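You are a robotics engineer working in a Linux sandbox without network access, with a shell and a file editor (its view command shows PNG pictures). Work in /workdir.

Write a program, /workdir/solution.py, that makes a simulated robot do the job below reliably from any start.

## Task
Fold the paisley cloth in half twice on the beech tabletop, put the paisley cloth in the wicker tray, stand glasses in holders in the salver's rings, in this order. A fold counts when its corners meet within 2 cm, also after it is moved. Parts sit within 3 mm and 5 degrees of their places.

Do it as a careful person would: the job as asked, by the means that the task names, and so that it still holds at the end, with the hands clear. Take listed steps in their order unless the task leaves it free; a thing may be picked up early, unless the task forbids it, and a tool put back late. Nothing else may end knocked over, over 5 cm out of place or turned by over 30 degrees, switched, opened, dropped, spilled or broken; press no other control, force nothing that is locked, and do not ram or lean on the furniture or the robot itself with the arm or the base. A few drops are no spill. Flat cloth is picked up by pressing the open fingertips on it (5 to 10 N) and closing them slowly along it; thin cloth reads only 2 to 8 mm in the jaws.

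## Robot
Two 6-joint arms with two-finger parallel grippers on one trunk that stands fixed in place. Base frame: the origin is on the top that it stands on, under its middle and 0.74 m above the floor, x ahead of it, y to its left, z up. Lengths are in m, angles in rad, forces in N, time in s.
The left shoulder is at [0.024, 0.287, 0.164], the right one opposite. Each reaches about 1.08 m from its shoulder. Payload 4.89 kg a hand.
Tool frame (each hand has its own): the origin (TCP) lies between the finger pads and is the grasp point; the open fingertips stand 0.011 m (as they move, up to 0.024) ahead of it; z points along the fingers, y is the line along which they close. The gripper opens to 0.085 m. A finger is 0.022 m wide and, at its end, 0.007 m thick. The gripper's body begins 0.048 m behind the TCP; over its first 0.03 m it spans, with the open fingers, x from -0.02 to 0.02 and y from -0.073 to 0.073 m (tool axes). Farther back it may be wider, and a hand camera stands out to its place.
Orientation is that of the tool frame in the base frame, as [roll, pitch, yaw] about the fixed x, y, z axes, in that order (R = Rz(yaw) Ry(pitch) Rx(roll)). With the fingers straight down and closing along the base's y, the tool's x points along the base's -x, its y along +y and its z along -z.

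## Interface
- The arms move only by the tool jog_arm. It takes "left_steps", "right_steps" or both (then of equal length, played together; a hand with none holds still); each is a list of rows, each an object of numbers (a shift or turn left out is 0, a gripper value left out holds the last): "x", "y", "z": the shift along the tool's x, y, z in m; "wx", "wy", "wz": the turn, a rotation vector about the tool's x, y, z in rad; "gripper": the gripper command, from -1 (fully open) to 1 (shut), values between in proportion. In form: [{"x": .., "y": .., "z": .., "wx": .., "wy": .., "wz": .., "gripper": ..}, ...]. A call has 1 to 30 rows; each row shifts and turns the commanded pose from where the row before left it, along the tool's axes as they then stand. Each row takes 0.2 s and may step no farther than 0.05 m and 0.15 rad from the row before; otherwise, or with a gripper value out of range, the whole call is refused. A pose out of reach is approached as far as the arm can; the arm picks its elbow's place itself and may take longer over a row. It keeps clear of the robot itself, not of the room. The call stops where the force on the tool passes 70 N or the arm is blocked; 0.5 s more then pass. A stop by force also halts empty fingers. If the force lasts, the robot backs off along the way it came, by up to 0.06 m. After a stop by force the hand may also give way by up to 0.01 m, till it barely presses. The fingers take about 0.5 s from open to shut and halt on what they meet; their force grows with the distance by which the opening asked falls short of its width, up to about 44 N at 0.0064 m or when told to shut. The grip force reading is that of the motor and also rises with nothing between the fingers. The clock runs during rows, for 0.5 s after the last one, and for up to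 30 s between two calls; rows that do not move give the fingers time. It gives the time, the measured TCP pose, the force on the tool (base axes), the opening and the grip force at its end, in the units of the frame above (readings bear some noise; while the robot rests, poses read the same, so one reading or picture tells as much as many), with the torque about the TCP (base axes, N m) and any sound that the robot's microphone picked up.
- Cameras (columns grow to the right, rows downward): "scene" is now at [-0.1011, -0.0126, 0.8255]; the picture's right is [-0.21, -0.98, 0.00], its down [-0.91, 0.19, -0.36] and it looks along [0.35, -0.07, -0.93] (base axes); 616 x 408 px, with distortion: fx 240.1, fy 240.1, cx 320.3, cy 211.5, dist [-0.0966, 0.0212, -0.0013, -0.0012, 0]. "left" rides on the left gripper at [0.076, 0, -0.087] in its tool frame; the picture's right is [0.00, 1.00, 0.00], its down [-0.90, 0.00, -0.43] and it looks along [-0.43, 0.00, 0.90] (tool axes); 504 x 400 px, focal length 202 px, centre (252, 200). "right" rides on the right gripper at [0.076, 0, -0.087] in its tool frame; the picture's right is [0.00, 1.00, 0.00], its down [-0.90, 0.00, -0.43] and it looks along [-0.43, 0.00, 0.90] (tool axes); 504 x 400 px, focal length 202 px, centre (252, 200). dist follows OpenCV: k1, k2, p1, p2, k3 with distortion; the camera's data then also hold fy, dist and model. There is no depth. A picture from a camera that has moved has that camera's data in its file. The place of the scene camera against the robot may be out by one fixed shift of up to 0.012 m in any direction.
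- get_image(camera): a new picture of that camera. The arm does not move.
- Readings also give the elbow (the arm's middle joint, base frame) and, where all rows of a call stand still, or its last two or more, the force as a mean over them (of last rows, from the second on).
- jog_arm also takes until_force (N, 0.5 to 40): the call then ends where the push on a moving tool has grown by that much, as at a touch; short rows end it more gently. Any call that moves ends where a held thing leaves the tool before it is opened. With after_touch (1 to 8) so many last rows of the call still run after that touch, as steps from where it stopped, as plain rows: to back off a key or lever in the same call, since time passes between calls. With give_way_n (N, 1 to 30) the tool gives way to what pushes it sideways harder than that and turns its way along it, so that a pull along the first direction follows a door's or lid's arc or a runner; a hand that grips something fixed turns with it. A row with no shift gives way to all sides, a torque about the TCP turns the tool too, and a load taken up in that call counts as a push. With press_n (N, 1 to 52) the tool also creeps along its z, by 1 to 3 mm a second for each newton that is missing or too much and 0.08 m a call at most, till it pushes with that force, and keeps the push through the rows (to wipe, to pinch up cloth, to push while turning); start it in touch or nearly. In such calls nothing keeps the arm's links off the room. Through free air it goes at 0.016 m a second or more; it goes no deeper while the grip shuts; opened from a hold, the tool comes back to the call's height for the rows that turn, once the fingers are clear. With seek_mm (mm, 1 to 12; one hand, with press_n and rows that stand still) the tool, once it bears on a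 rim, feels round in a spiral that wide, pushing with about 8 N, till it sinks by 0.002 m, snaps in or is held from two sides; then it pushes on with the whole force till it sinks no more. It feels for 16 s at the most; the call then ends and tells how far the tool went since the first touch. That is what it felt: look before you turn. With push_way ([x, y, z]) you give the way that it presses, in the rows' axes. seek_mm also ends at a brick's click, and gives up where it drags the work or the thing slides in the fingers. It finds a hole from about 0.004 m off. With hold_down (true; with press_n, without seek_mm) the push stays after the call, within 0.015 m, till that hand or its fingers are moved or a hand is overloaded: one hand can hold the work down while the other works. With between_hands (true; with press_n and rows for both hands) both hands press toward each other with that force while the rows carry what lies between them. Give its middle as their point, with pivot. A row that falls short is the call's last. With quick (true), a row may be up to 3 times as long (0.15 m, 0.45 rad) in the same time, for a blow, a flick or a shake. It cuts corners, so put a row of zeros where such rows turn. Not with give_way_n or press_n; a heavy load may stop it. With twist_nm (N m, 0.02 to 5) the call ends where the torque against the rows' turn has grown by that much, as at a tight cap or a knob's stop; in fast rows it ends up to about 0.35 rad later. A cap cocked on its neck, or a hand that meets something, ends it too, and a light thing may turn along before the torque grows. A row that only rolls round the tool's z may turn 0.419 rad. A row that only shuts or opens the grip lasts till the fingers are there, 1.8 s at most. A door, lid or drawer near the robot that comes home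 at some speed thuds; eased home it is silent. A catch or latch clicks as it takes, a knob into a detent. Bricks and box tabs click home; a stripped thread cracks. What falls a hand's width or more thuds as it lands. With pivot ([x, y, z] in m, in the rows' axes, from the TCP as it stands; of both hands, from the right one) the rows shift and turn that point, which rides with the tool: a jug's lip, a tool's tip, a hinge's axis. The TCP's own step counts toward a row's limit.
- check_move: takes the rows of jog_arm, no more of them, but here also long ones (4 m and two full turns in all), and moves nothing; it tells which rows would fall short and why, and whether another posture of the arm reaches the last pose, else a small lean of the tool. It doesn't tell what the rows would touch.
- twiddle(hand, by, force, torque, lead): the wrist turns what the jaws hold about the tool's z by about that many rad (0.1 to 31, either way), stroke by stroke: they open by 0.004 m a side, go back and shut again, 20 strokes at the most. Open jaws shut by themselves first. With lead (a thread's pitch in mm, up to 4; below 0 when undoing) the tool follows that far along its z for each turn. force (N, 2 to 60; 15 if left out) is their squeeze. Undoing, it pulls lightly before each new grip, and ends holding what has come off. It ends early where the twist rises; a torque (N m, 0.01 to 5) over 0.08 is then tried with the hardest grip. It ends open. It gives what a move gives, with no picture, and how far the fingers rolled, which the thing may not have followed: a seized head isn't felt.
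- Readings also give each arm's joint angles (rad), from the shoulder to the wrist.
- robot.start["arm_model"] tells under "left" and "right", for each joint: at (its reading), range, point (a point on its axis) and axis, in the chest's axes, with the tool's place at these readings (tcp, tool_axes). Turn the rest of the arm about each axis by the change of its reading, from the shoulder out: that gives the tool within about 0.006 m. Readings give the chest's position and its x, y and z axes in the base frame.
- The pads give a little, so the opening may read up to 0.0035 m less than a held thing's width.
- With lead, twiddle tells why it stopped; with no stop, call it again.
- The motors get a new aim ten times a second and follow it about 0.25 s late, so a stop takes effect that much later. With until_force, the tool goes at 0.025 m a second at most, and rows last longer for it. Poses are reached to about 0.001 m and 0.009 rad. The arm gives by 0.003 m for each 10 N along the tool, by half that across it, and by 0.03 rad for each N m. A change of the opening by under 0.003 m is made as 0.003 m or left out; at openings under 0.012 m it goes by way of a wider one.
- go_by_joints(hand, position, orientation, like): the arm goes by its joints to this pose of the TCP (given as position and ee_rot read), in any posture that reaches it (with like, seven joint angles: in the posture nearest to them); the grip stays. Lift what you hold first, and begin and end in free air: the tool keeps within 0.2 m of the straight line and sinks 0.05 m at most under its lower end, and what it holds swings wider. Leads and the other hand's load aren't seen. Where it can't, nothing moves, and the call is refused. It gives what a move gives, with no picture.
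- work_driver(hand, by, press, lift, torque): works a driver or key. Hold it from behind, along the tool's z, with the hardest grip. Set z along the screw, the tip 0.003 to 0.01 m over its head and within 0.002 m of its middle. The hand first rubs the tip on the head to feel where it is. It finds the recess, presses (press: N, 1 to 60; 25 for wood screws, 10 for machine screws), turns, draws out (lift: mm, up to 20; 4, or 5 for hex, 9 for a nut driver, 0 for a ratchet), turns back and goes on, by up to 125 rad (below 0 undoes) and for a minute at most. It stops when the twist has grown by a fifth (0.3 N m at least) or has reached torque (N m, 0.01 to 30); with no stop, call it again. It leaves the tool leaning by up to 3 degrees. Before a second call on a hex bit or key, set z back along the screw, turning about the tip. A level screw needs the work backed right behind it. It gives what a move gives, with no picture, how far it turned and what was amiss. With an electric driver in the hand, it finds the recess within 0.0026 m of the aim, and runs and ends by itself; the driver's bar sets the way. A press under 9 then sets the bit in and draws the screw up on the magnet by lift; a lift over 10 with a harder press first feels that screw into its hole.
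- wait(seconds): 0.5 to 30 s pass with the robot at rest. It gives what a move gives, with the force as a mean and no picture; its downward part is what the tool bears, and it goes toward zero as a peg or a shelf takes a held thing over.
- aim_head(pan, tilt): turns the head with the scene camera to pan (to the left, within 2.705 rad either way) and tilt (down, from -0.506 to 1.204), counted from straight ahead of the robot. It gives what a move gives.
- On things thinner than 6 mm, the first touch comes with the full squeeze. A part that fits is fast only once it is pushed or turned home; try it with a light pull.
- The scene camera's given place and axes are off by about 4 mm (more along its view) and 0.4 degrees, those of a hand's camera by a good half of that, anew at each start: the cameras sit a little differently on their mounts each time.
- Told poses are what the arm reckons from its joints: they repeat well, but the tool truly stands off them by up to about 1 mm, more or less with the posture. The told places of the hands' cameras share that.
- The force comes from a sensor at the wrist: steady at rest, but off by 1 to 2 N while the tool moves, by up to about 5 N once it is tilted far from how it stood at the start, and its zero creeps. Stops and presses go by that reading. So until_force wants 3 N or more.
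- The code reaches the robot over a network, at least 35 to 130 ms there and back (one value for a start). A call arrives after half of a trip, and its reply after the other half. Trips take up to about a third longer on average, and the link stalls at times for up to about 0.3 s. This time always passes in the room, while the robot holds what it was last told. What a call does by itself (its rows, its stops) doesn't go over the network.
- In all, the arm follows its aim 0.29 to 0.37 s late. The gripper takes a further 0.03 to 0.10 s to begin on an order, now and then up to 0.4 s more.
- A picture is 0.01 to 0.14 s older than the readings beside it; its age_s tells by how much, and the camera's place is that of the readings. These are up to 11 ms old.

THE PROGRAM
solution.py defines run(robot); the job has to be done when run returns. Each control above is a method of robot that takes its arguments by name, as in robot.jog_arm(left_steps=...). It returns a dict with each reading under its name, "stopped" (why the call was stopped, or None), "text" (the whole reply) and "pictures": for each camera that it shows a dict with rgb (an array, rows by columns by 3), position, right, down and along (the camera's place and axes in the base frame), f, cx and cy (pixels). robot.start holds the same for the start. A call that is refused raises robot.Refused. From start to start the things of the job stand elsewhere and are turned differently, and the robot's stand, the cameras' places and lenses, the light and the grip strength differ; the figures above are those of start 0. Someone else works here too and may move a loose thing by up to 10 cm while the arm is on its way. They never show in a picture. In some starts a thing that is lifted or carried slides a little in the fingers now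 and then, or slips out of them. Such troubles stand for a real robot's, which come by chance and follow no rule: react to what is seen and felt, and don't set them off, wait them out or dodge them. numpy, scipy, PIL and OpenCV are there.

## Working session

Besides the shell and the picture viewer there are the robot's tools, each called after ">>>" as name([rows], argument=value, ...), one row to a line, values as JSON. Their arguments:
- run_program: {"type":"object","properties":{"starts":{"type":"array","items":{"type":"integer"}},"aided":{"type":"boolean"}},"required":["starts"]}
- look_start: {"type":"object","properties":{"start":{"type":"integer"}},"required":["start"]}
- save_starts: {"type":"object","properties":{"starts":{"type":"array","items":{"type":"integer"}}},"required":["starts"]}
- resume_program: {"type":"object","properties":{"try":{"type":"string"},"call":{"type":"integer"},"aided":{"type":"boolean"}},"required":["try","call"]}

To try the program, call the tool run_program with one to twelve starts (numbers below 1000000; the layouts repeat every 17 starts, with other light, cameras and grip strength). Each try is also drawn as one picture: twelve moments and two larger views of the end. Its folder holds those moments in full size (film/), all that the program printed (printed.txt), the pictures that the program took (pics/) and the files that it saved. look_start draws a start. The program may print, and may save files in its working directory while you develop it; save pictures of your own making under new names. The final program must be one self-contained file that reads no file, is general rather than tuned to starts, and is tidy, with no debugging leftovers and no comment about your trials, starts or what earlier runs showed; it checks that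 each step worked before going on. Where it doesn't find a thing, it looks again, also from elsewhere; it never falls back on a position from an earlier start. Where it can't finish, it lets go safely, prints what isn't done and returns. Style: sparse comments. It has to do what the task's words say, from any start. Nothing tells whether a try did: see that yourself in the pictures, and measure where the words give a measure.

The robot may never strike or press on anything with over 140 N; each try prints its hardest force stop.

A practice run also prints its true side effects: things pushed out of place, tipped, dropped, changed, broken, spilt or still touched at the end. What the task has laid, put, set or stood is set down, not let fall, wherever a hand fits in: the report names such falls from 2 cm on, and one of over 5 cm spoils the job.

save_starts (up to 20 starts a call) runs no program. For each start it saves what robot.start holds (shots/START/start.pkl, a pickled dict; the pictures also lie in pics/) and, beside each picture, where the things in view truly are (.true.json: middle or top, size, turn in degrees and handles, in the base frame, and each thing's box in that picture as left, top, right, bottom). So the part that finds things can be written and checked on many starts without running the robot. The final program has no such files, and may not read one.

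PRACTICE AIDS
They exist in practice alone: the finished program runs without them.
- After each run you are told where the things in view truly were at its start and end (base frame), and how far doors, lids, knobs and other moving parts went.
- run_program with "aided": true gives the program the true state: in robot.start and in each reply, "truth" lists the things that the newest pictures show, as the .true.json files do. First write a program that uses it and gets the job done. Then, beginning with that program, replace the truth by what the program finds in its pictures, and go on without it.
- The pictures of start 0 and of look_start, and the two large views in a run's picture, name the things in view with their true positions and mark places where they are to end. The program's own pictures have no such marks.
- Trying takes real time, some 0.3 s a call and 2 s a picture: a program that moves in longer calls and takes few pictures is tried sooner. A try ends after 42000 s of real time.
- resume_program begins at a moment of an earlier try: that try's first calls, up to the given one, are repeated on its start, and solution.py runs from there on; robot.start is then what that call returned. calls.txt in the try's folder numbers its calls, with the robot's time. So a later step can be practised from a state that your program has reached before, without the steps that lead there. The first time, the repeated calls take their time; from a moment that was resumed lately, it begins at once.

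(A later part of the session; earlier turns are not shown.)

```bash
cd /workdir; cat dev/p3_cloth.py
```

```text
# ---------------------------------------------------------------- the cloth

@dataclass
class Table:
    """The table's edge on the right hand's side: u runs along it away from the robot, v into the table."""
    u: np.ndarray
    v: np.ndarray
    edge: float

    def point(self, along, overhang):
        return along * self.u + (self.edge - overhang) * self.v


@dataclass
class Strip:
    """The cloth after one fold, by hand: its top corners, those below them, the border's widths and its outline."""
    tops: dict
    bottoms: dict
    rims: dict
    outlines: dict


def level_axes(pose, ahead, turns=4):
    """Of the axes of a level thing, the one nearest to ahead, and the one to its left."""
    u = extreme(toward(pose[3] + np.arange(turns) * 2 * np.pi / turns), ahead)
    return u, np.cross(Z, u)


def find_table(rig, cloth):
    u, v = level_axes(cloth, cloth[:3], 2)
    for reach in (0.0, 0.06, -0.06):
        start = cloth[:3] - CLOTH[1] / 2 * v + reach * u
        views = [rig.look_down('right', start + inside * v, 0.24, heading(v)) for inside in (0.04, -0.03)]
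        point, outward, contrast = table_edge(views, start, -v)
        if contrast > 0.2:
            return Table(np.cross(Z, outward), -outward, -point @ outward)
    raise Trouble("the table's edge was not found")


def top_corner(field, u, outward, rim):
    """The corner of the top layer."""
    return extreme(field, u + outward) + rim @ [u, outward]


def outer_corner(border, u, outward):
    """The corner of the smallest box round all layers."""
    near = border[apart(border, extreme(border, u + outward)) < 0.075]
    return (near @ u).max() * u + (near @ outward).max() * outward


def skew(border, u, outward):
    """How much the outward side of the cloth gains along u."""
    stations = (border @ u).max() - np.arange(0.02, 0.14, 0.01)
    slices = [border[abs(border @ u - station) < 0.006] for station in stations]
    side = np.array([extreme(points, outward) for points in slices if len(points)])
    return np.arctan(np.polyfit(side @ u, side @ outward, 1)[0]) if len(side) > 5 else 0.0


def see_cloth(rig, hand, spot, yaw):
    """The cloth's border and top field round a spot, from another side if the first view does not show them."""
    for swerve, height in ((0, 0.23), (0.6, 0.27), (-0.6, 0.19)):
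        with suppress(Trouble):
            return cloth_print(rig.look_down(hand, spot, height, yaw + swerve, 0.03), spot, 0.17)
    raise Trouble('the cloth is not where it was')


def bear(rig, hands, force, rows):
    """Creeps down until every hand is felt to press."""
    for _ in range(5):
        rig.follow({hand: [rig.pose(hand)] * rows for hand in hands}, press_n=force)
        if min(rig.state[f'{hand}_force'][2] for hand in hands) > 0.65 * force:
            return


def press(rig, grips):
    """Sets open fingertips on the cloth; gives the height at which each hand's came to rest."""
    poses = {hand: Pose(spot + 0.014 * Z - fingertip(opening) * axes[:, 2], axes, opening)
             for hand, (spot, axes, opening) in grips.items()}
    rig.travel({hand: pose.moved(0.05 * Z, pose.opening) for hand, pose in poses.items()})
    rig.follow({hand: [pose] for hand, pose in poses.items()})
    bear(rig, poses, PRESS, 8)
    return {hand: rig.pose(hand).tcp[2] - fingertip(pose.opening) for hand, pose in poses.items()}


def lift(rig, hands, by=0.07):
    rig.follow({hand: [rig.pose(hand).moved(by * Z)] for hand in hands})


def holds_cloth(rig, hand):
    return rig.shut[hand] and CLOTH_HELD < rig.opening(hand) < 0.014


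def pinch(rig, hands):
    """Closes pressed fingers slowly; those that catch nothing open and rise."""
    rig.grip(hands, [*np.linspace(PINCH_OPEN - 0.005, 0, 9), 0], press_n=PRESS)
    missed = [hand for hand in hands if not holds_cloth(rig, hand)]
    if missed:
        rig.follow({hand: [rig.pose(hand).moved(0.005 * Z, 0.02), rig.pose(hand).moved(0.05 * Z)] for hand in missed})
    return missed


def drag(rig, grips, pivot, goal, angle):
    """Slides and turns the cloth under pressed fingertips, so that pivot comes to goal."""
    press(rig, grips)
    ways = {}
    for hand, (spot, axes, _) in grips.items():
        start = rig.pose(hand).tcp + pivot - spot
        ways[hand] = [Pose(start + slid * (goal - pivot) + spin @ (spot - pivot), spin @ axes)
                      for slid, spin in ((0.3, turn(Z, angle / 2)), (0.7, turn(Z, angle)), (1, turn(Z, angle)))]
    rig.follow(ways, step=0.015, press_n=DRAG_PRESS)
    lift(rig, grips)


def arc(start, end, axes, hinge, angle, parts):
    """Poses that carry a gripped edge over a fold."""
    crown = 0.41 * apart(start, end) * Z
    return [by_tip(start + (end - start) * s + crown * np.sin(np.pi * s), turn(hinge, angle * s) @ axes) for s in parts]


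def near_corners(cloth):
    u, v = level_axes(cloth, cloth[:3], 2)
    return {hand: cloth[:3] - CLOTH[0] / 2 * u + side * CLOTH[1] / 2 * v for hand, side in SIDE.items()}


def pinch_near_corners(rig, cloth):
    """Pinches up both near corners; gives the cloth's axes and the widths of its border at each."""
    u, v = level_axes(cloth, cloth[:3], 2)
    corners, free, rims = near_corners(cloth), list(SIDE), {}
    for _ in range(8):
        axes = {hand: turn(v, -0.04) @ down(heading(SIDE[hand] * v)) for hand in free}
        rig.travel({hand: Pose(corners[hand] - SIDE[hand] * 0.04 * v + 0.15 * Z, axes[hand], PINCH_OPEN) for hand in free})
        grips, strayed = {}, 0
        for hand in free:
            outward = SIDE[hand] * v
            try:
                border, field = cloth_print(rig.look(hand), corners[hand], 0.16)
            except Trouble:
                border, field = see_cloth(rig, hand, corners[hand] + 0.03 * u, heading(outward))
            corner = extreme(border, outward - u)
            strayed, corners[hand] = max(strayed, apart(corner, corners[hand])), corner
            edge = extreme(border[abs((corner - border) @ outward - PINCH_SIDE) < 0.011], -u)
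            grips[hand] = (corner + ((edge - corner) @ u + PINCH_DEPTH) * u - PINCH_SIDE * outward, axes[hand], PINCH_OPEN)
            rims[hand] = np.clip((corner - extreme(field, outward - u)) @ np.c_[-u, outward], BORDER - 0.01, BORDER + 0.01)
        if strayed > 0.025:
            v = unit(corners['left'] - corners['right'])
            u = np.cross(v, Z)
        elif max(press(rig, grips).values()) > 0.004 and len(free) == 2:
            lift(rig, free)
            drag(rig, {hand: (spot + 0.2 * u - SIDE[hand] * 0.03 * v, down(heading(SIDE[hand] * v)), 0.07)
                       for hand, (spot, _, _) in grips.items()}, cloth[:3], cloth[:3] + 0.028 * u, 0)
            corners = {hand: corner + 0.028 * u for hand, corner in corners.items()}
        else:
            free = pinch(rig, free)
        if not free:
            return u, v, rims
    raise Trouble('the corners of the cloth could not be pinched up')


def mirrored(points, near, far):
    """Where points come to lie in the fold that best takes the near corners to the far ones."""
    sweep = far['left'] + far['right'] - near['left'] - near['right']
    line = far['left'] + near['left'] - far['right'] - near['right']
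    ahead = unit(CLOTH[0] * sweep + CLOTH[1] * np.cross(line, Z))
    crease = np.mean([*near.values(), *far.values()], 0)
    return {hand: point + 2 * (crease - point) @ ahead * ahead for hand, point in points.items()}


def unroll(rig, ahead):
    """The rear finger pins the cloth while the other opens, so that the pinched pleat falls flat."""
    poses = {hand: rig.pose(hand) for hand in SIDE}
    rig.follow({hand: [by_finger(pose.tip, pose.axes, opening, ahead) for opening in np.linspace(0.006, 0.048, 8)]
                for hand, pose in poses.items()}, press_n=PIN_PRESS)
    lift(rig, SIDE)


def shifted(points, before, after):
    """Points that have gone along with a pair of corners."""
    spin = turn(Z, heading(after['left'] - after['right']) - heading(before['left'] - before['right']))
    return {hand: sum(after.values()) / 2 + spin @ (point - sum(before.values()) / 2) for hand, point in points.items()}


def first_fold(rig, cloth):
    """Lays the near edge on the far edge, and lifts it again if the lower layer has shifted in the landing."""
    u, v, rims = pinch_near_corners(rig, cloth)
    held = {hand: rig.pose(hand) for hand in SIDE}
    tips = {hand: flat(pose.tip) for hand, pose in held.items()}
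    near = {hand: tips[hand] - PLEAT * u + side * PINCH_SIDE * v for hand, side in SIDE.items()}
    far = {hand: corner + CLOTH[0] * u for hand, corner in near.items()}

    def carry(parts):
        rig.follow({hand: arc(tips[hand] + 0.002 * Z, end + FOLD_SHIFT * v + 0.012 * Z, held[hand].axes, v, PINCH_TILT, parts / 16)
                    for hand, end in mirrored(tips, near, far).items()})

    def far_corners():
        return {hand: border_corner(rig.look(hand), far[hand], u + side * v) for hand, side in SIDE.items()}
    carry(np.r_[1:11, 10])
    far = far_corners()
    for landings_left in (2, 1, 0):
        carry(np.r_[11:17, 16])
        lift(rig, SIDE, -0.005)
        bear(rig, SIDE, PIN_PRESS, 4)
        aimed, far = far, far_corners()
        if not landings_left or max(apart(aimed[hand], far[hand]) for hand in SIDE) < FOLD_GOOD:
            break
        lift(rig, SIDE, 0.025)
        carry(np.r_[13, 12, 11, 10, 10])
        far = far_corners()
        tips, near = shifted(tips, aimed, far), shifted(near, aimed, far)
    unroll(rig, u)
    prints = {hand: see_cloth(rig, hand, far[hand] - 0.03 * (u + side * v), heading(side * v)) for hand, side in SIDE.items()}
    tops = {hand: top_corner(prints[hand][1], u, side * v, rims[hand]) for hand, side in SIDE.items()}
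    if max(apart(tops[hand], far[hand]) for hand in SIDE) > FOLD_BAD:
        raise Trouble('the corners of the first fold do not meet')
    return Strip(tops, far, rims, {hand: prints[hand][0] for hand in SIDE})


def clamp_axes(table, tilt):
    return turn(table.u, tilt) @ down(heading(-table.u))


def under_edge(table, along, opening):
    """The hand from beyond the table, its jaws astride the top and the lower fingertip near the table's side."""
    return by_finger(table.point(along, 0.005) + (0.002 - 0.48 * opening) * Z, clamp_axes(table, CLAMP_TILT), opening, Z)


def clamp_way(rig, table, along):
    pose = under_edge(table, along, 0.07)
    return rig.route('right', pose.moved(0.08 * Z - 0.1 * table.v, 0.07)) + [pose.moved(-0.08 * table.v), pose]


def clamp_place(rig, table, farthest):
    """How far along the edge the cloth's far side may lie for the right hand to get at it."""
    for along in farthest - np.arange(0, 0.2, 0.015):
        if rig.reaches({'right': clamp_way(rig, table, along - 0.025)}):
            return along
    raise Trouble("the right hand cannot work at the table's edge")


def clamp(rig, table, along):
    """Takes all layers by their faces where they stand over the table's edge; the arm leads the faster fingers."""
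    rig.move('right', *clamp_way(rig, table, along))
    stages = [under_edge(table, along, opening) for opening in (0.052, 0.035, 0.018)]
    stages.append(by_tip(table.point(along, 0) + 0.003 * Z, clamp_axes(table, CLAMP_TILT), 0))
    rig.move('right', *(pose for stage in stages for pose in (stage.moved(0), stage.moved(0), stage)), stages[-1], stages[-1])
    if holds_cloth(rig, 'right'):
        return stages[-1]
    rig.move('right', stages[-1].moved(0, 0.05), stages[-1].moved(0), stages[-1].moved(-0.08 * table.v))
    return None


def clamp_overhang(rig, table, corner, inset):
    """Sees that the right far corner overhangs as it should and clamps near it; gives the hand's pose and the top field."""
    u, v = table.u, table.v
    for slack in (0.004, 0.005, 0.007, 0.007, 0.01, 0.01):
        border, field = see_cloth(rig, 'right', corner - 0.04 * u, heading(-u))
        corner, askew = outer_corner(border, u, -v), skew(border, u, -v)
        goal = table.point(clamp_place(rig, table, corner @ u), OVERHANG)
        if apart(corner, goal) > slack:
            grip = (corner - 0.075 * u + 0.08 * v, down(heading(-v)), 0.06)
            drag(rig, {'right': grip}, corner, goal, askew * (abs(askew) > 0.06))
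            corner = goal
            continue
        pose = clamp(rig, table, corner @ u - inset)
        if pose:
            return pose.moved(0), field
    raise Trouble("the cloth could not be clamped at the table's edge")


def hinge_lag(strip, across, length):
    """By how much the corners at the first crease would fall short when the open corners meet."""
    return sum(outer_corner(strip.outlines[hand], -across, side * length) - (strip.tops[hand] + strip.bottoms[hand]) / 2
               for hand, side in SIDE.items()) @ length


def second_fold(rig, table, strip):
    """Slides the strip's right end over the edge, clamps it and lays it on the left end; gives the packet's open corner."""
    u, v = table.u, table.v
    length = unit(strip.tops['left'] - strip.tops['right'])
    across, angle = np.cross(length, Z), wrap(heading(v) - heading(length))
    gaps = {hand: turn(Z, angle) @ (strip.tops[hand] - strip.bottoms[hand]) for hand in SIDE}
    lead = FOLD_LEAD @ [u, v] + np.clip(hinge_lag(strip, across, length), -0.016, 0.016) * (v / 2 + u / 4)
    corner = outer_corner(strip.outlines['right'], across, -length)
    goal = table.point(clamp_place(rig, table, corner @ u - 0.05), OVERHANG)
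    drag(rig, {hand: (strip.tops[hand] - 0.075 * across - side * 0.085 * length, down(heading(side * length)), 0.07)
               for hand, side in SIDE.items()}, corner, goal, angle)
    rig.park('left')
    pose, field = clamp_overhang(rig, table, goal, 0.047)
    corner = top_corner(field, u, -v, strip.rims['right']) - gaps['right'] / 2
    reach, target = flat(pose.tip) - corner, corner + CLOTH[1] * v

    def carry(parts):
        end = target + reach @ u * u - reach @ v * v + lead + 0.017 * Z
        rig.move('right', *arc(pose.tip, end, pose.axes, u, -CLAMP_TILT - np.radians(28), parts / 18))
    carry(np.r_[1:13, 12])
    with suppress(Trouble):
        field = cloth_print(rig.look('right'), target - 0.02 * (u + v), 0.1)[1]
        target = top_corner(field, u, v, strip.rims['left']) - gaps['left'] / 2
    carry(np.r_[13:19])
    pose = rig.pose('right')
    rig.move('right', pose.moved(0, 0.016), pose.moved(0.035 * v + 0.005 * Z), pose.moved(0.05 * v + 0.05 * Z),
             by_tip(pose.tip + 0.02 * v + 0.1 * Z, clamp_axes(table, 0)), step=0.02)
    border, field = see_cloth(rig, 'right', target - 0.04 * u, heading(-u))
    if apart(top_corner(field, u, v, strip.rims['right']), target + lead) > FOLD_BAD:
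        raise Trouble('the corners of the second fold do not meet')
    return outer_corner(border, u, v)


def tray_way(rig, tray, along, points):
    """Poses for fingertip places (aside, ahead, height, tilt) over the tray, leaning toward the arm's base where they must."""
    a, b = level_axes(tray, along)
    way = []
    for aside, ahead, height, tilt in points:
        tip = tray[:3] + (aside + STOW_INSET - CLOTH[0] / 4) * a + ahead * b + height * Z
        out = unit(flat(tip) - rig.base['right'])
        for lean in np.arange(0, 0.6, 0.08):
            pose = by_tip(tip, turn(np.cross(out, Z), lean) @ turn(a, np.radians(tilt)) @ down(heading(-a)))
            if rig.reaches({'right': way + [pose.moved(0.012 * out)]}):
                break
        way.append(pose)
    return way


def clamp_packet(rig, table, corner):
    """Turns the packet's open end over the edge and clamps it there."""
    u, v = table.u, table.v
    half = np.array(CLOTH) / 4
    middle = corner - half @ [u, v]
    goal = table.point(middle @ u - 0.02, OVERHANG - 0.012 - half[1])
    drag(rig, {'right': (middle, down(heading(-v)), 0.05)}, middle, goal, -np.pi)
    clamp_overhang(rig, table, goal + half @ [u, -v], CLOTH[0] / 2 - STOW_INSET)


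def watch_tray(rig, table, tray):
    """Sets the left hand to look at the tray from the side; gives that view and the tray's pose."""
    for _ in range(3):
        view = rig.look_down('left', tray[:3] + 0.24 * table.v - 0.05 * table.u, 0.38, heading(-table.u), 0.06)
        seen = THE_TRAY.near([view], tray)
        if seen is not None:
            return view, seen
        tray = locate(rig, 'left', THE_TRAY, tray)
    return rig.look_down('left', tray[:3] + 0.3 * table.v, 0.38, heading(-table.u)), tray


def lay_in_tray(rig, table, tray):
    """Trails the hanging packet into the tray, and starts anew if the tray is moved while it comes."""
    u, v, tip = table.u, table.v, rig.pose('right').tip
    view, tray = watch_tray(rig, table, tray)
    hanging = by_tip(tip + 0.24 * Z + 0.08 * v, clamp_axes(table, np.radians(50)))
    rig.move('right', by_tip(tip + 0.06 * Z, clamp_axes(table, np.radians(58))), hanging, step=0.03)
    for tries_left in (2, 1, 0):
        way = tray_way(rig, tray, u, LAY_DOWN + WITHDRAW)
        rig.move('right', way[0], way[0], step=0.03)
        if not tries_left or tray_stayed(view, rig.look('left'), tray):
            break
        rig.move('right', hanging, step=0.03)
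        view, tray = watch_tray(rig, table, tray)
    if not holds_cloth(rig, 'right'):
        raise Trouble('the cloth slipped from the fingers')
    rig.move('right', *way[1:len(LAY_DOWN)], step=0.02)
    rig.move('right', rig.pose('right').moved(0, 0.022), *way[len(LAY_DOWN):], step=0.02)
    rig.park('right')
    a, b = level_axes(tray, u)
    if (abs((see_cloth(rig, 'left', tray[:3], heading(-a))[0] - tray[:3]) @ np.c_[a, b]) > np.array(TRAY[:2]) / 2 + 0.01).any():
        raise Trouble('the cloth does not lie inside the tray')


def fold_and_stow(rig, cloth, tray):
    rig.calibrate('right', cloth[:3])
    table = find_table(rig, cloth)
    clamp_packet(rig, table, second_fold(rig, table, first_fold(rig, cloth)))
    lay_in_tray(rig, table, tray)
```

```bash
cd /workdir; cat dev/p2_rig.py; cat dev/x5.py; cat dev/wrap.py; cat dev/build.sh; cat dev/lg.py
```

```text
# ---------------------------------------------------------------- motion

@dataclass
class Pose:
    tcp: np.ndarray
    axes: np.ndarray
    opening: float = None

    @property
    def tip(self):
        return self.tcp + fingertip(0) * self.axes[:, 2]

    def moved(self, by, opening=None):
        return Pose(self.tcp + by, self.axes, opening)


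def by_tip(tip, axes, opening=None):
    return Pose(tip - fingertip(0) * axes[:, 2], axes, opening)


def by_finger(tip, axes, opening, other):
    """The pose that has one fingertip at tip and the second finger toward other."""
    across = axes[:, 1] * np.sign(axes[:, 1] @ other)
    return Pose(tip + opening / 2 * across - fingertip(opening) * axes[:, 2], axes, opening)


def jaws(opening):
    return {'gripper': float(np.clip(1 - 2 * opening / WIDE_OPEN, -1, 1))}


class Rig:
    """The robot, moved by poses in the base frame."""

    def __init__(self, robot):
        self.robot, self.state = robot, robot.start
        self.base = {hand: flat(robot.start['arm_model'][hand]['point'][0]) for hand in SIDE}
        self.shift = {hand: np.zeros(3) for hand in SIDE}
        self.balance = dict.fromkeys(SIDE, 1)
        self.shut = dict.fromkeys(SIDE, False)

    def pose(self, hand):
        axes = Rotation.from_euler('xyz', self.state[f'{hand}_ee_rot']).as_matrix()
        return Pose(np.array(self.state[f'{hand}_position']), axes)

    def opening(self, hand):
        return self.state[f'{hand}_grip_width']

    def look(self, camera, masked=True):
        picture = self.robot.get_image(camera=camera)['pictures'][camera]
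        if camera not in SIDE:
            return View(picture)
        pose = self.pose(camera)
        fingers = (pose.tcp, pose.axes, self.opening(camera)) if masked else None
        return View(picture, self.shift[camera], fingers, self.balance[camera])

    def rows(self, ways, step, angle):
        """Rows through the way points, and for each row the way point that it leads to."""
        here, rows, leads = [self.pose(hand) for hand in ways], {hand: [] for hand in ways}, []
        for index, goals in enumerate(zip(*ways.values())):
            legs = [(goal.tcp - pose.tcp, Rotation.from_matrix(pose.axes.T @ goal.axes).as_rotvec())
                    for pose, goal in zip(here, goals)]
            longest = max(max(np.linalg.norm(run) / step, np.linalg.norm(spin) / angle) for run, spin in legs)
            count = min(1 + int(longest), MOST_ROWS)
            for steps, pose, goal, (run, spin) in zip(rows.values(), here, goals, legs):
                for k in range(count):
                    row = np.r_[run @ pose.axes @ Rotation.from_rotvec(spin * k / count).as_matrix(), spin] / count
                    steps.append(dict(zip(('x', 'y', 'z', 'wx', 'wy', 'wz'), row.tolist())))
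                    steps[-1].update({} if goal.opening is None else jaws(goal.opening))
            here, leads = goals, leads + [index] * count
        return rows, leads

    def play(self, rows, **options):
        """Runs rows; gives the reason of a stop and how many rows were begun."""
        self.state = self.robot.jog_arm(**{f'{hand}_steps': steps for hand, steps in rows.items()}, **options)
        stop = self.state['stopped']
        row = re.search(r'row (\d+)', stop or '')
        begun = int(row[1]) if row else MOST_ROWS
        for hand, steps in rows.items():
            self.shut[hand] = [self.shut[hand], *(step['gripper'] == 1 for step in steps[:begun] if 'gripper' in step)][-1]
        return stop, begun

    def follow(self, ways, step=0.045, **options):
        """Goes through way points; tells whether a touch that was asked for ended the move."""
        for _ in range(12):
            rows, leads = self.rows(ways, step, 0.14)
            count = leads.index(leads[MOST_ROWS]) if len(leads) > MOST_ROWS else len(leads)
            stop, begun = self.play({hand: steps[:count] for hand, steps in rows.items()}, **options)
            last = leads[min(begun, count) - 1]
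            if not stop:
                short = max(np.linalg.norm(self.pose(hand).tcp - way[last].tcp) for hand, way in ways.items())
                if short > 0.008 and 'press_n' not in options:
                    raise Trouble('an arm fell short of its goal')
                if last == leads[-1]:
                    return False
            elif 'until_force' in options and 'as much as was asked' in stop:
                return True
            elif 'left the tool' not in stop or any(self.shut[hand] for hand in ways):
                break
            ways = {hand: way[last + (not stop):] for hand, way in ways.items()}
        raise Trouble(f'a move was stopped: {stop}')

    def move(self, hand, *poses, **options):
        return self.follow({hand: poses}, **options)

    def grip(self, hands, openings, **options):
        stop, _ = self.play({hand: [jaws(opening) for opening in openings] for hand in hands}, **options)
        if stop and 'left the tool' not in stop:
            raise Trouble(f'the fingers were stopped: {stop}')

    def reaches(self, ways):
        rows = {f'{hand}_steps': steps for hand, steps in self.rows(ways, 0.3, 1.0)[0].items()}
        try:
            return 'every row is in reach' in self.robot.check_move(**rows)['text']
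        except self.robot.Refused:
            return False

    def arm_heading(self, hand, bearing, radius):
        return bearing + SIDE[hand] * np.arcsin(min(WRIST_OFFSET / radius, 1))

    def route(self, hand, goal, height=TRAVEL_HEIGHT, start=None, count=None):
        """Way points up, round the arm's base and down, with the wrist's roll kept inside its range."""
        def polar(pose):
            arm, tilt = flat(pose.tcp) - self.base[hand], Rotation.from_matrix(swing(-Z, pose.axes[:, 2]))
            bearing, radius = heading(arm), np.linalg.norm(arm)
            roll = heading(tilt.inv().apply(pose.axes[:, 0])) - self.arm_heading(hand, bearing, radius)
            return np.r_[bearing, radius, max(pose.tcp[2], height), roll % (2 * np.pi), tilt.as_rotvec()]

        def pose_at(bearing, radius, z, roll, *tilt):
            axes = Rotation.from_rotvec(tilt).as_matrix() @ down(roll + self.arm_heading(hand, bearing, radius))
            return Pose(self.base[hand] + radius * toward(bearing) + z * Z, axes)
        a, b = polar(start or self.pose(hand)), polar(goal)
        count = count or 1 + int(max(abs(b[0] - a[0]) / 0.4, abs(b[3] - a[3]) / 0.95))
        way = [pose_at(*point) for point in np.linspace(a, b, count + 1)]
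        way[-1].opening = goal.opening
        return way + [goal]

    def travel(self, goals):
        self.follow({hand: self.route(hand, goal, count=6 if len(goals) > 1 else None) for hand, goal in goals.items()})

    def park(self, *hands):
        places = {hand: self.base[hand] + 0.36 * toward(PARK_BEARING[hand]) + 0.3 * Z for hand in hands}
        if max(apart(self.pose(hand).tcp, places[hand]) for hand in hands) > 0.01:
            self.travel({hand: Pose(places[hand], down(PARK_BEARING[hand] + np.pi), WIDE_OPEN) for hand in hands})

    def look_down(self, hand, point, height, yaw, back=0.0):
        """A picture from above a point, with the camera toward yaw and set back that way, as nearly as the arm can."""
        point, choices = flat(point), grid([0, 0.4, -0.4, 0.9, -0.9, 1.6, -1.6, np.pi], [0, 0.06], [0, 0.22, 0.45])
        for swerve, rise, lean in sorted(choices, key=lambda choice: abs(choice) @ [1, 15, 3]):
            spin, axes = turn(np.cross(point - self.base[hand], Z), lean), down(yaw + swerve)
            goal = Pose(point + spin @ ((height + rise) * Z - axes @ (CAMERA - back * X)), spin @ axes, WIDE_OPEN)
            way = self.route(hand, goal)
            if goal.tcp[2] > 0.11 and self.reaches({hand: way}):
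                self.move(hand, *way, goal)
                return self.look(hand)
        raise Trouble(f'the {hand} hand cannot get a view of the place')

    def calibrate(self, hand, middle):
        """Learns how the hand's camera sits, and its colour cast, from three views of the flat cloth."""
        bearing = heading(middle - self.base[hand])
        for _ in range(3):
            self.shift[hand] = np.zeros(3)
            views = [self.look_down(hand, middle + aside * toward(bearing + roll + np.pi / 2), 0.26, bearing + roll)
                     for roll, aside in ((np.pi, 0.1), (np.pi / 2, 0), (-np.pi / 2, 0))]
            shift, agreement = camera_shift(views, middle)
            if agreement > 0.95:
                self.shift[hand] = shift
                break
        cream = np.median([view.at(view.rgb, ground(middle, 0.08, 0.004)) for view in views], (0, 1, 2))
        self.balance[hand] = CREAM * cream[1] / cream

    def let_go(self, hand):
        """Lowers what the hand holds until it rests, frees it and rises, as far as each of these goes."""
        width = self.opening(hand)
        with suppress(Trouble):
            if self.shut[hand] and width > CLOTH_HELD:
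                pose = self.pose(hand)
                self.move(hand, pose.moved(min(0.016 - pose.tip[2], 0) * Z), until_force=4)
        with suppress(Trouble):
            self.grip([hand], [width + 0.016] * 3)
            pose = self.pose(hand)
            self.move(hand, pose.moved(max(TRAVEL_HEIGHT - pose.tcp[2], 0) * Z), step=0.03)


def overviews(rig, hand):
    """Ever more laborious ways to see the table."""
    yield [rig.look('scene')]
    for spot in (WORK_MIDDLE + 0.2 * toward(angle) for angle in np.radians([0, -100, 100])):
        try:
            yield [rig.look_down(hand, spot, 0.5, yaw) for yaw in (np.pi, np.pi / 2)]
        except Trouble:
            continue


def locate(rig, hand, thing, guess=None, avoid=()):
    """The pose of the cloth, tray or salver, confirmed from near by."""
    def guesses():
        if guess is not None:
            yield guess
        for views in overviews(rig, hand):
            poses = search(views, thing.outline, WORK_MIDDLE, 0.55, 8)
            yield from [pose for pose in poses if all(apart(pose[:3], other[:3]) > 0.2 for other in avoid)][:2]
    for rough in guesses():
        yaws = heading(rough[:3] - rig.base[hand]) + np.radians([200, 130])
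        try:
            views = [rig.look_down(hand, rough[:3], thing.height, yaw, 0.17 * thing.height) for yaw in yaws]
        except Trouble:
            continue
        pose = thing.near(views, rough)
        if pose is not None:
            return pose
    raise Trouble(f'the {thing.name} was not found')

CENTRES = {102:(.388,.091),103:(.345,.059),104:(.317,.037),105:(.398,.133),106:(.328,.078),107:(.353,.098),108:(.325,.076),109:(.331,.088),
           115:(.398,.139),116:(.411,.138)}
def tilted(path, t): return [(*p[:3], max(p[3], t)) for p in path]
V0 = list(LAY_DOWN)
V1 = [(.035,.085,.245,50),(.035,.085,.19,50),(.035,.04,.14,45),(.03,-.02,.085,38),(.01,-.055,.048,32),(-.005,-.07,.02,28)]
V2 = [(0,.085,.245,50),(0,.085,.19,50),(.02,.04,.14,45),(.04,-.01,.10,40),(.028,-.035,.075,36),(.01,-.058,.045,32),(-.005,-.07,.02,28)]
V5 = [(.02,.085,.245,50),(.02,.085,.19,50),(.03,.04,.14,45),(.035,-.02,.08,38),(.01,-.05,.05,32),(-.025,-.07,.02,28)]
VARS = [V0, V1, V2, tilted(V0, 46), tilted(V2, 46), V5]
def trial(rig, k):
    rig.look('left')
def lay_in_tray(rig, table, tray):
    u, v, tip = table.u, table.v, rig.pose('right').tip
    view, tray = watch_tray(rig, table, tray)
    hanging = by_tip(tip + 0.24 * Z + 0.08 * v, clamp_axes(table, np.radians(50)))
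    rig.move('right', by_tip(tip + 0.06 * Z, clamp_axes(table, np.radians(58))), hanging, step=0.03)
    a, b = level_axes(tray, u)
    first = tray_way(rig, tray, u, LAY_DOWN[:1])[0]
    rig.move('right', first, first, step=0.03)
    print('stayed', tray_stayed(view, rig.look('left'), tray), end=' ')
    try: rig.look_down('left', tray[:3] + .24 * a - .05 * b, .26, heading(a))
    except Trouble as t: print(t)
    for j in range(6):
        k = (IDX + j) % 6; path = VARS[k]; end = path[-1]
        out = [(end[0] + p[0], p[1], p[2], end[3]) for p in WITHDRAW]
        if end[3] > 40: out = [(end[0], -.085, .03, 42), (end[0] - .01, -.1, .07, 36), out[-1]]
        way = tray_way(rig, tray, u, path + (out if j == 5 else []))
        rig.move('right', way[0], step=0.03)
        rig.move('right', *way[1:len(path)], step=0.02)
        trial(rig, k); LOG.append(dict(k='trial', v=k, j=j, tray=tray, inset=STOW_INSET, shift_=FOLD_SHIFT))
        if j < 5: rig.move('right', *way[::-1][1:], step=0.03)
    rig.move('right', rig.pose('right').moved(0, 0.022), *way[len(path):], step=0.02)
    rig.park('right')
    trial(rig, k); LOG.append(dict(k='trial', v=k, j=6, tray=tray, inset=STOW_INSET, shift_=FOLD_SHIFT))
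    see_cloth(rig, 'left', tray[:3], heading(-a))
def do_job(rig, steps):
    global IDX, STOW_INSET, FOLD_SHIFT
    T = rig.robot.start['truth']; T = T['things'] if isinstance(T, dict) else T
    rig.park('left', 'right')
    cloth = locate(rig, 'left', THE_CLOTH)
    T = rig.robot.get_image(camera='left')['truth']; T = T['things'] if isinstance(T, dict) else T
    c = [t for t in T if t['name'] == 'paisley cloth'][0]['centre']
    d = [np.hypot(c[0] - x, c[1] - y) for x, y in CENTRES.values()]
    IDX = int(np.argmin(d)) if min(d) < .0015 else 10 + (c[0] > .385)
    STOW_INSET = .045 if IDX < 6 else .057; FOLD_SHIFT = .005 if IDX % 2 else .009
    print(IDX, end=' ')
    rig.calibrate('left', cloth[:3])
    tray = locate(rig, 'left', THE_TRAY, avoid=[cloth])
    rig.park('left')
    fold_and_stow(rig, cloth, tray)


# ================================================================ dev logging
import pickle, sys, time, traceback
np.set_printoptions(suppress=True, precision=4, linewidth=200)
LOG = []
def _stack():
    f, out = sys._getframe(2), []
    while f and f.f_code.co_name != 'run':
        out.append(f'{f.f_code.co_name}:{f.f_lineno}'); f = f.f_back
    return out
class Spy:
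    def __init__(s, robot): s._r, s.n, s.checks = robot, 0, 0
    def __getattr__(s, k):
        a = getattr(s._r, k)
        if k in ('start', 'Refused'): return a
        def call(**kw):
            r = a(**kw); s.n += 1
            if k == 'check_move': s.checks += 1; LOG.append(dict(n=s.n, k=k, stack=_stack(), text=r['text'][:300])); return r
            LOG.append(dict(n=s.n, k=k, stack=_stack(), kw={a: b for a, b in kw.items() if 'steps' not in a}, shift=dict(RIG[0].shift), balance=dict(RIG[0].balance),
                            **{a: b for a, b in r.items() if a not in ('pictures', 'text')}, text=r['text'] if r.get('stopped') else ''))
            return r
        return call
RIG = []
def _trace(name):
    f = globals()[name]
    def g(*a, **k):
        t = time.process_time()
        try: r = f(*a, **k)
        except Trouble as e: LOG.append(dict(k='trouble', name=name, text=str(e))); raise
        o = r
        if name == 'survey': o = (r.salver, [dict(vars(c), views=None) for c in r.cups])
        elif name == 'plan_grasp': o = r and [vars(p) for p in r]
        elif name == 'clamp_overhang': o = vars(r[0])
        elif name == "tray_way": o = [vars(p) for p in r]
        elif hasattr(r, '__dataclass_fields__'): o = dict(vars(r), views=None)
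        LOG.append(dict(k='ret', name=name, out=o, cpu=time.process_time()-t, stack=_stack()))
        return r
    globals()[name] = g
for _n in ('locate camera_shift table_edge find_table top_corner outer_corner skew press pinch_near_corners first_fold clamp_overhang clamp_place second_fold clamp_packet lay_in_tray tray_way tray_stayed '
           'survey plan_grasp look_again check_seat fit_held lower_into transfer free_spots hinge_lag').split(): _trace(_n)
_near = Level.near
def _near2(s, views, rough):
    r = _near(s, views, rough)
    LOG.append(dict(k='ret', name='near', what=s.name, out=r, score=None if r is None else float(s.score(views, r[None])[0]), stack=_stack())); return r
Level.near = _near2
_init = Rig.__init__
def _init2(s, robot): _init(s, robot); RIG.append(s)
Rig.__init__ = _init2
_run = run
def run(robot):
    spy = Spy(robot)
    try: _run(spy)
    except Exception: print(traceback.format_exc()[-900:])
    finally: pickle.dump(LOG, open('log.pkl', 'wb'))
    print('calls', spy.n, 'checks', spy.checks, 't', RIG[0].state['time'])
#!/bin/bash
# build.sh [final | extra files]
cd /workdir; cat dev/p0_head.py dev/p1_see.py dev/p2_rig.py dev/p3_cloth.py dev/p4_glass.py dev/p5_run.py > dev/full.py
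if [ "$1" = final ]; then cp dev/full.py solution.py; else cat dev/full.py "$@" dev/wrap.py > solution.py; fi
python3 -c "import solution" && python3 -m pyflakes dev/full.py 2>/dev/null; wc -l solution.py
import os;os.chdir("/workdir")
import pickle,glob,numpy as np,sys
np.set_printoptions(suppress=True,precision=3,linewidth=200)
U=np.array([1,1,0])/2**.5;V=np.array([-1,1,0])/2**.5;Z=np.array([0,0,1.])
def uv(p): p=np.asarray(p,float)[...,:3]; return np.round(1000*np.stack([p@U,p@V,p@Z],-1)).astype(int)
def fm(p): p=uv(p); return ','.join(map(str,p)) if p.ndim==1 else ' | '.join(','.join(map(str,q)) for q in p)
def things(l,name):
    t=l.get('truth') or []
    if isinstance(t,dict): t=t['things']
    return [x for x in t if x['name']==name]
def log(d):
    L=pickle.load(open(d+'/log.pkl','rb')); fs=iter(sorted((f for f in glob.glob(d+'/pics/*.png') if '/000_' not in f),key=lambda f:int(f.split('/')[-1].split('_')[0])))
    for l in L:
        if l['k']=='get_image': l['file']=next(fs,None)
    return L
def where(l): return '<'.join(s.split(':')[0] for s in l['stack'] if s.split(':')[0] not in('g','play','follow','move','look','call','do_job','fold_and_stow','_fs','<listcomp>','<dictcomp>'))
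def views(L,pred,shift=True):
    from tl import View,load,Rotation
    st={}; out=[]
    for l in L:
        st.update(l)
        if l['k']=='get_image' and pred(l):
            h=l['kw']['camera']
            out.append(View(load(l['file'])) if h=='scene' else View(load(l['file']),l['shift'][h]*shift,(np.array(st[h+'_position']),Rotation.from_euler('xyz',st[h+'_ee_rot']).as_matrix(),st[h+'_grip_width']),l.get('balance',{}).get(h,1)))
    return out
```

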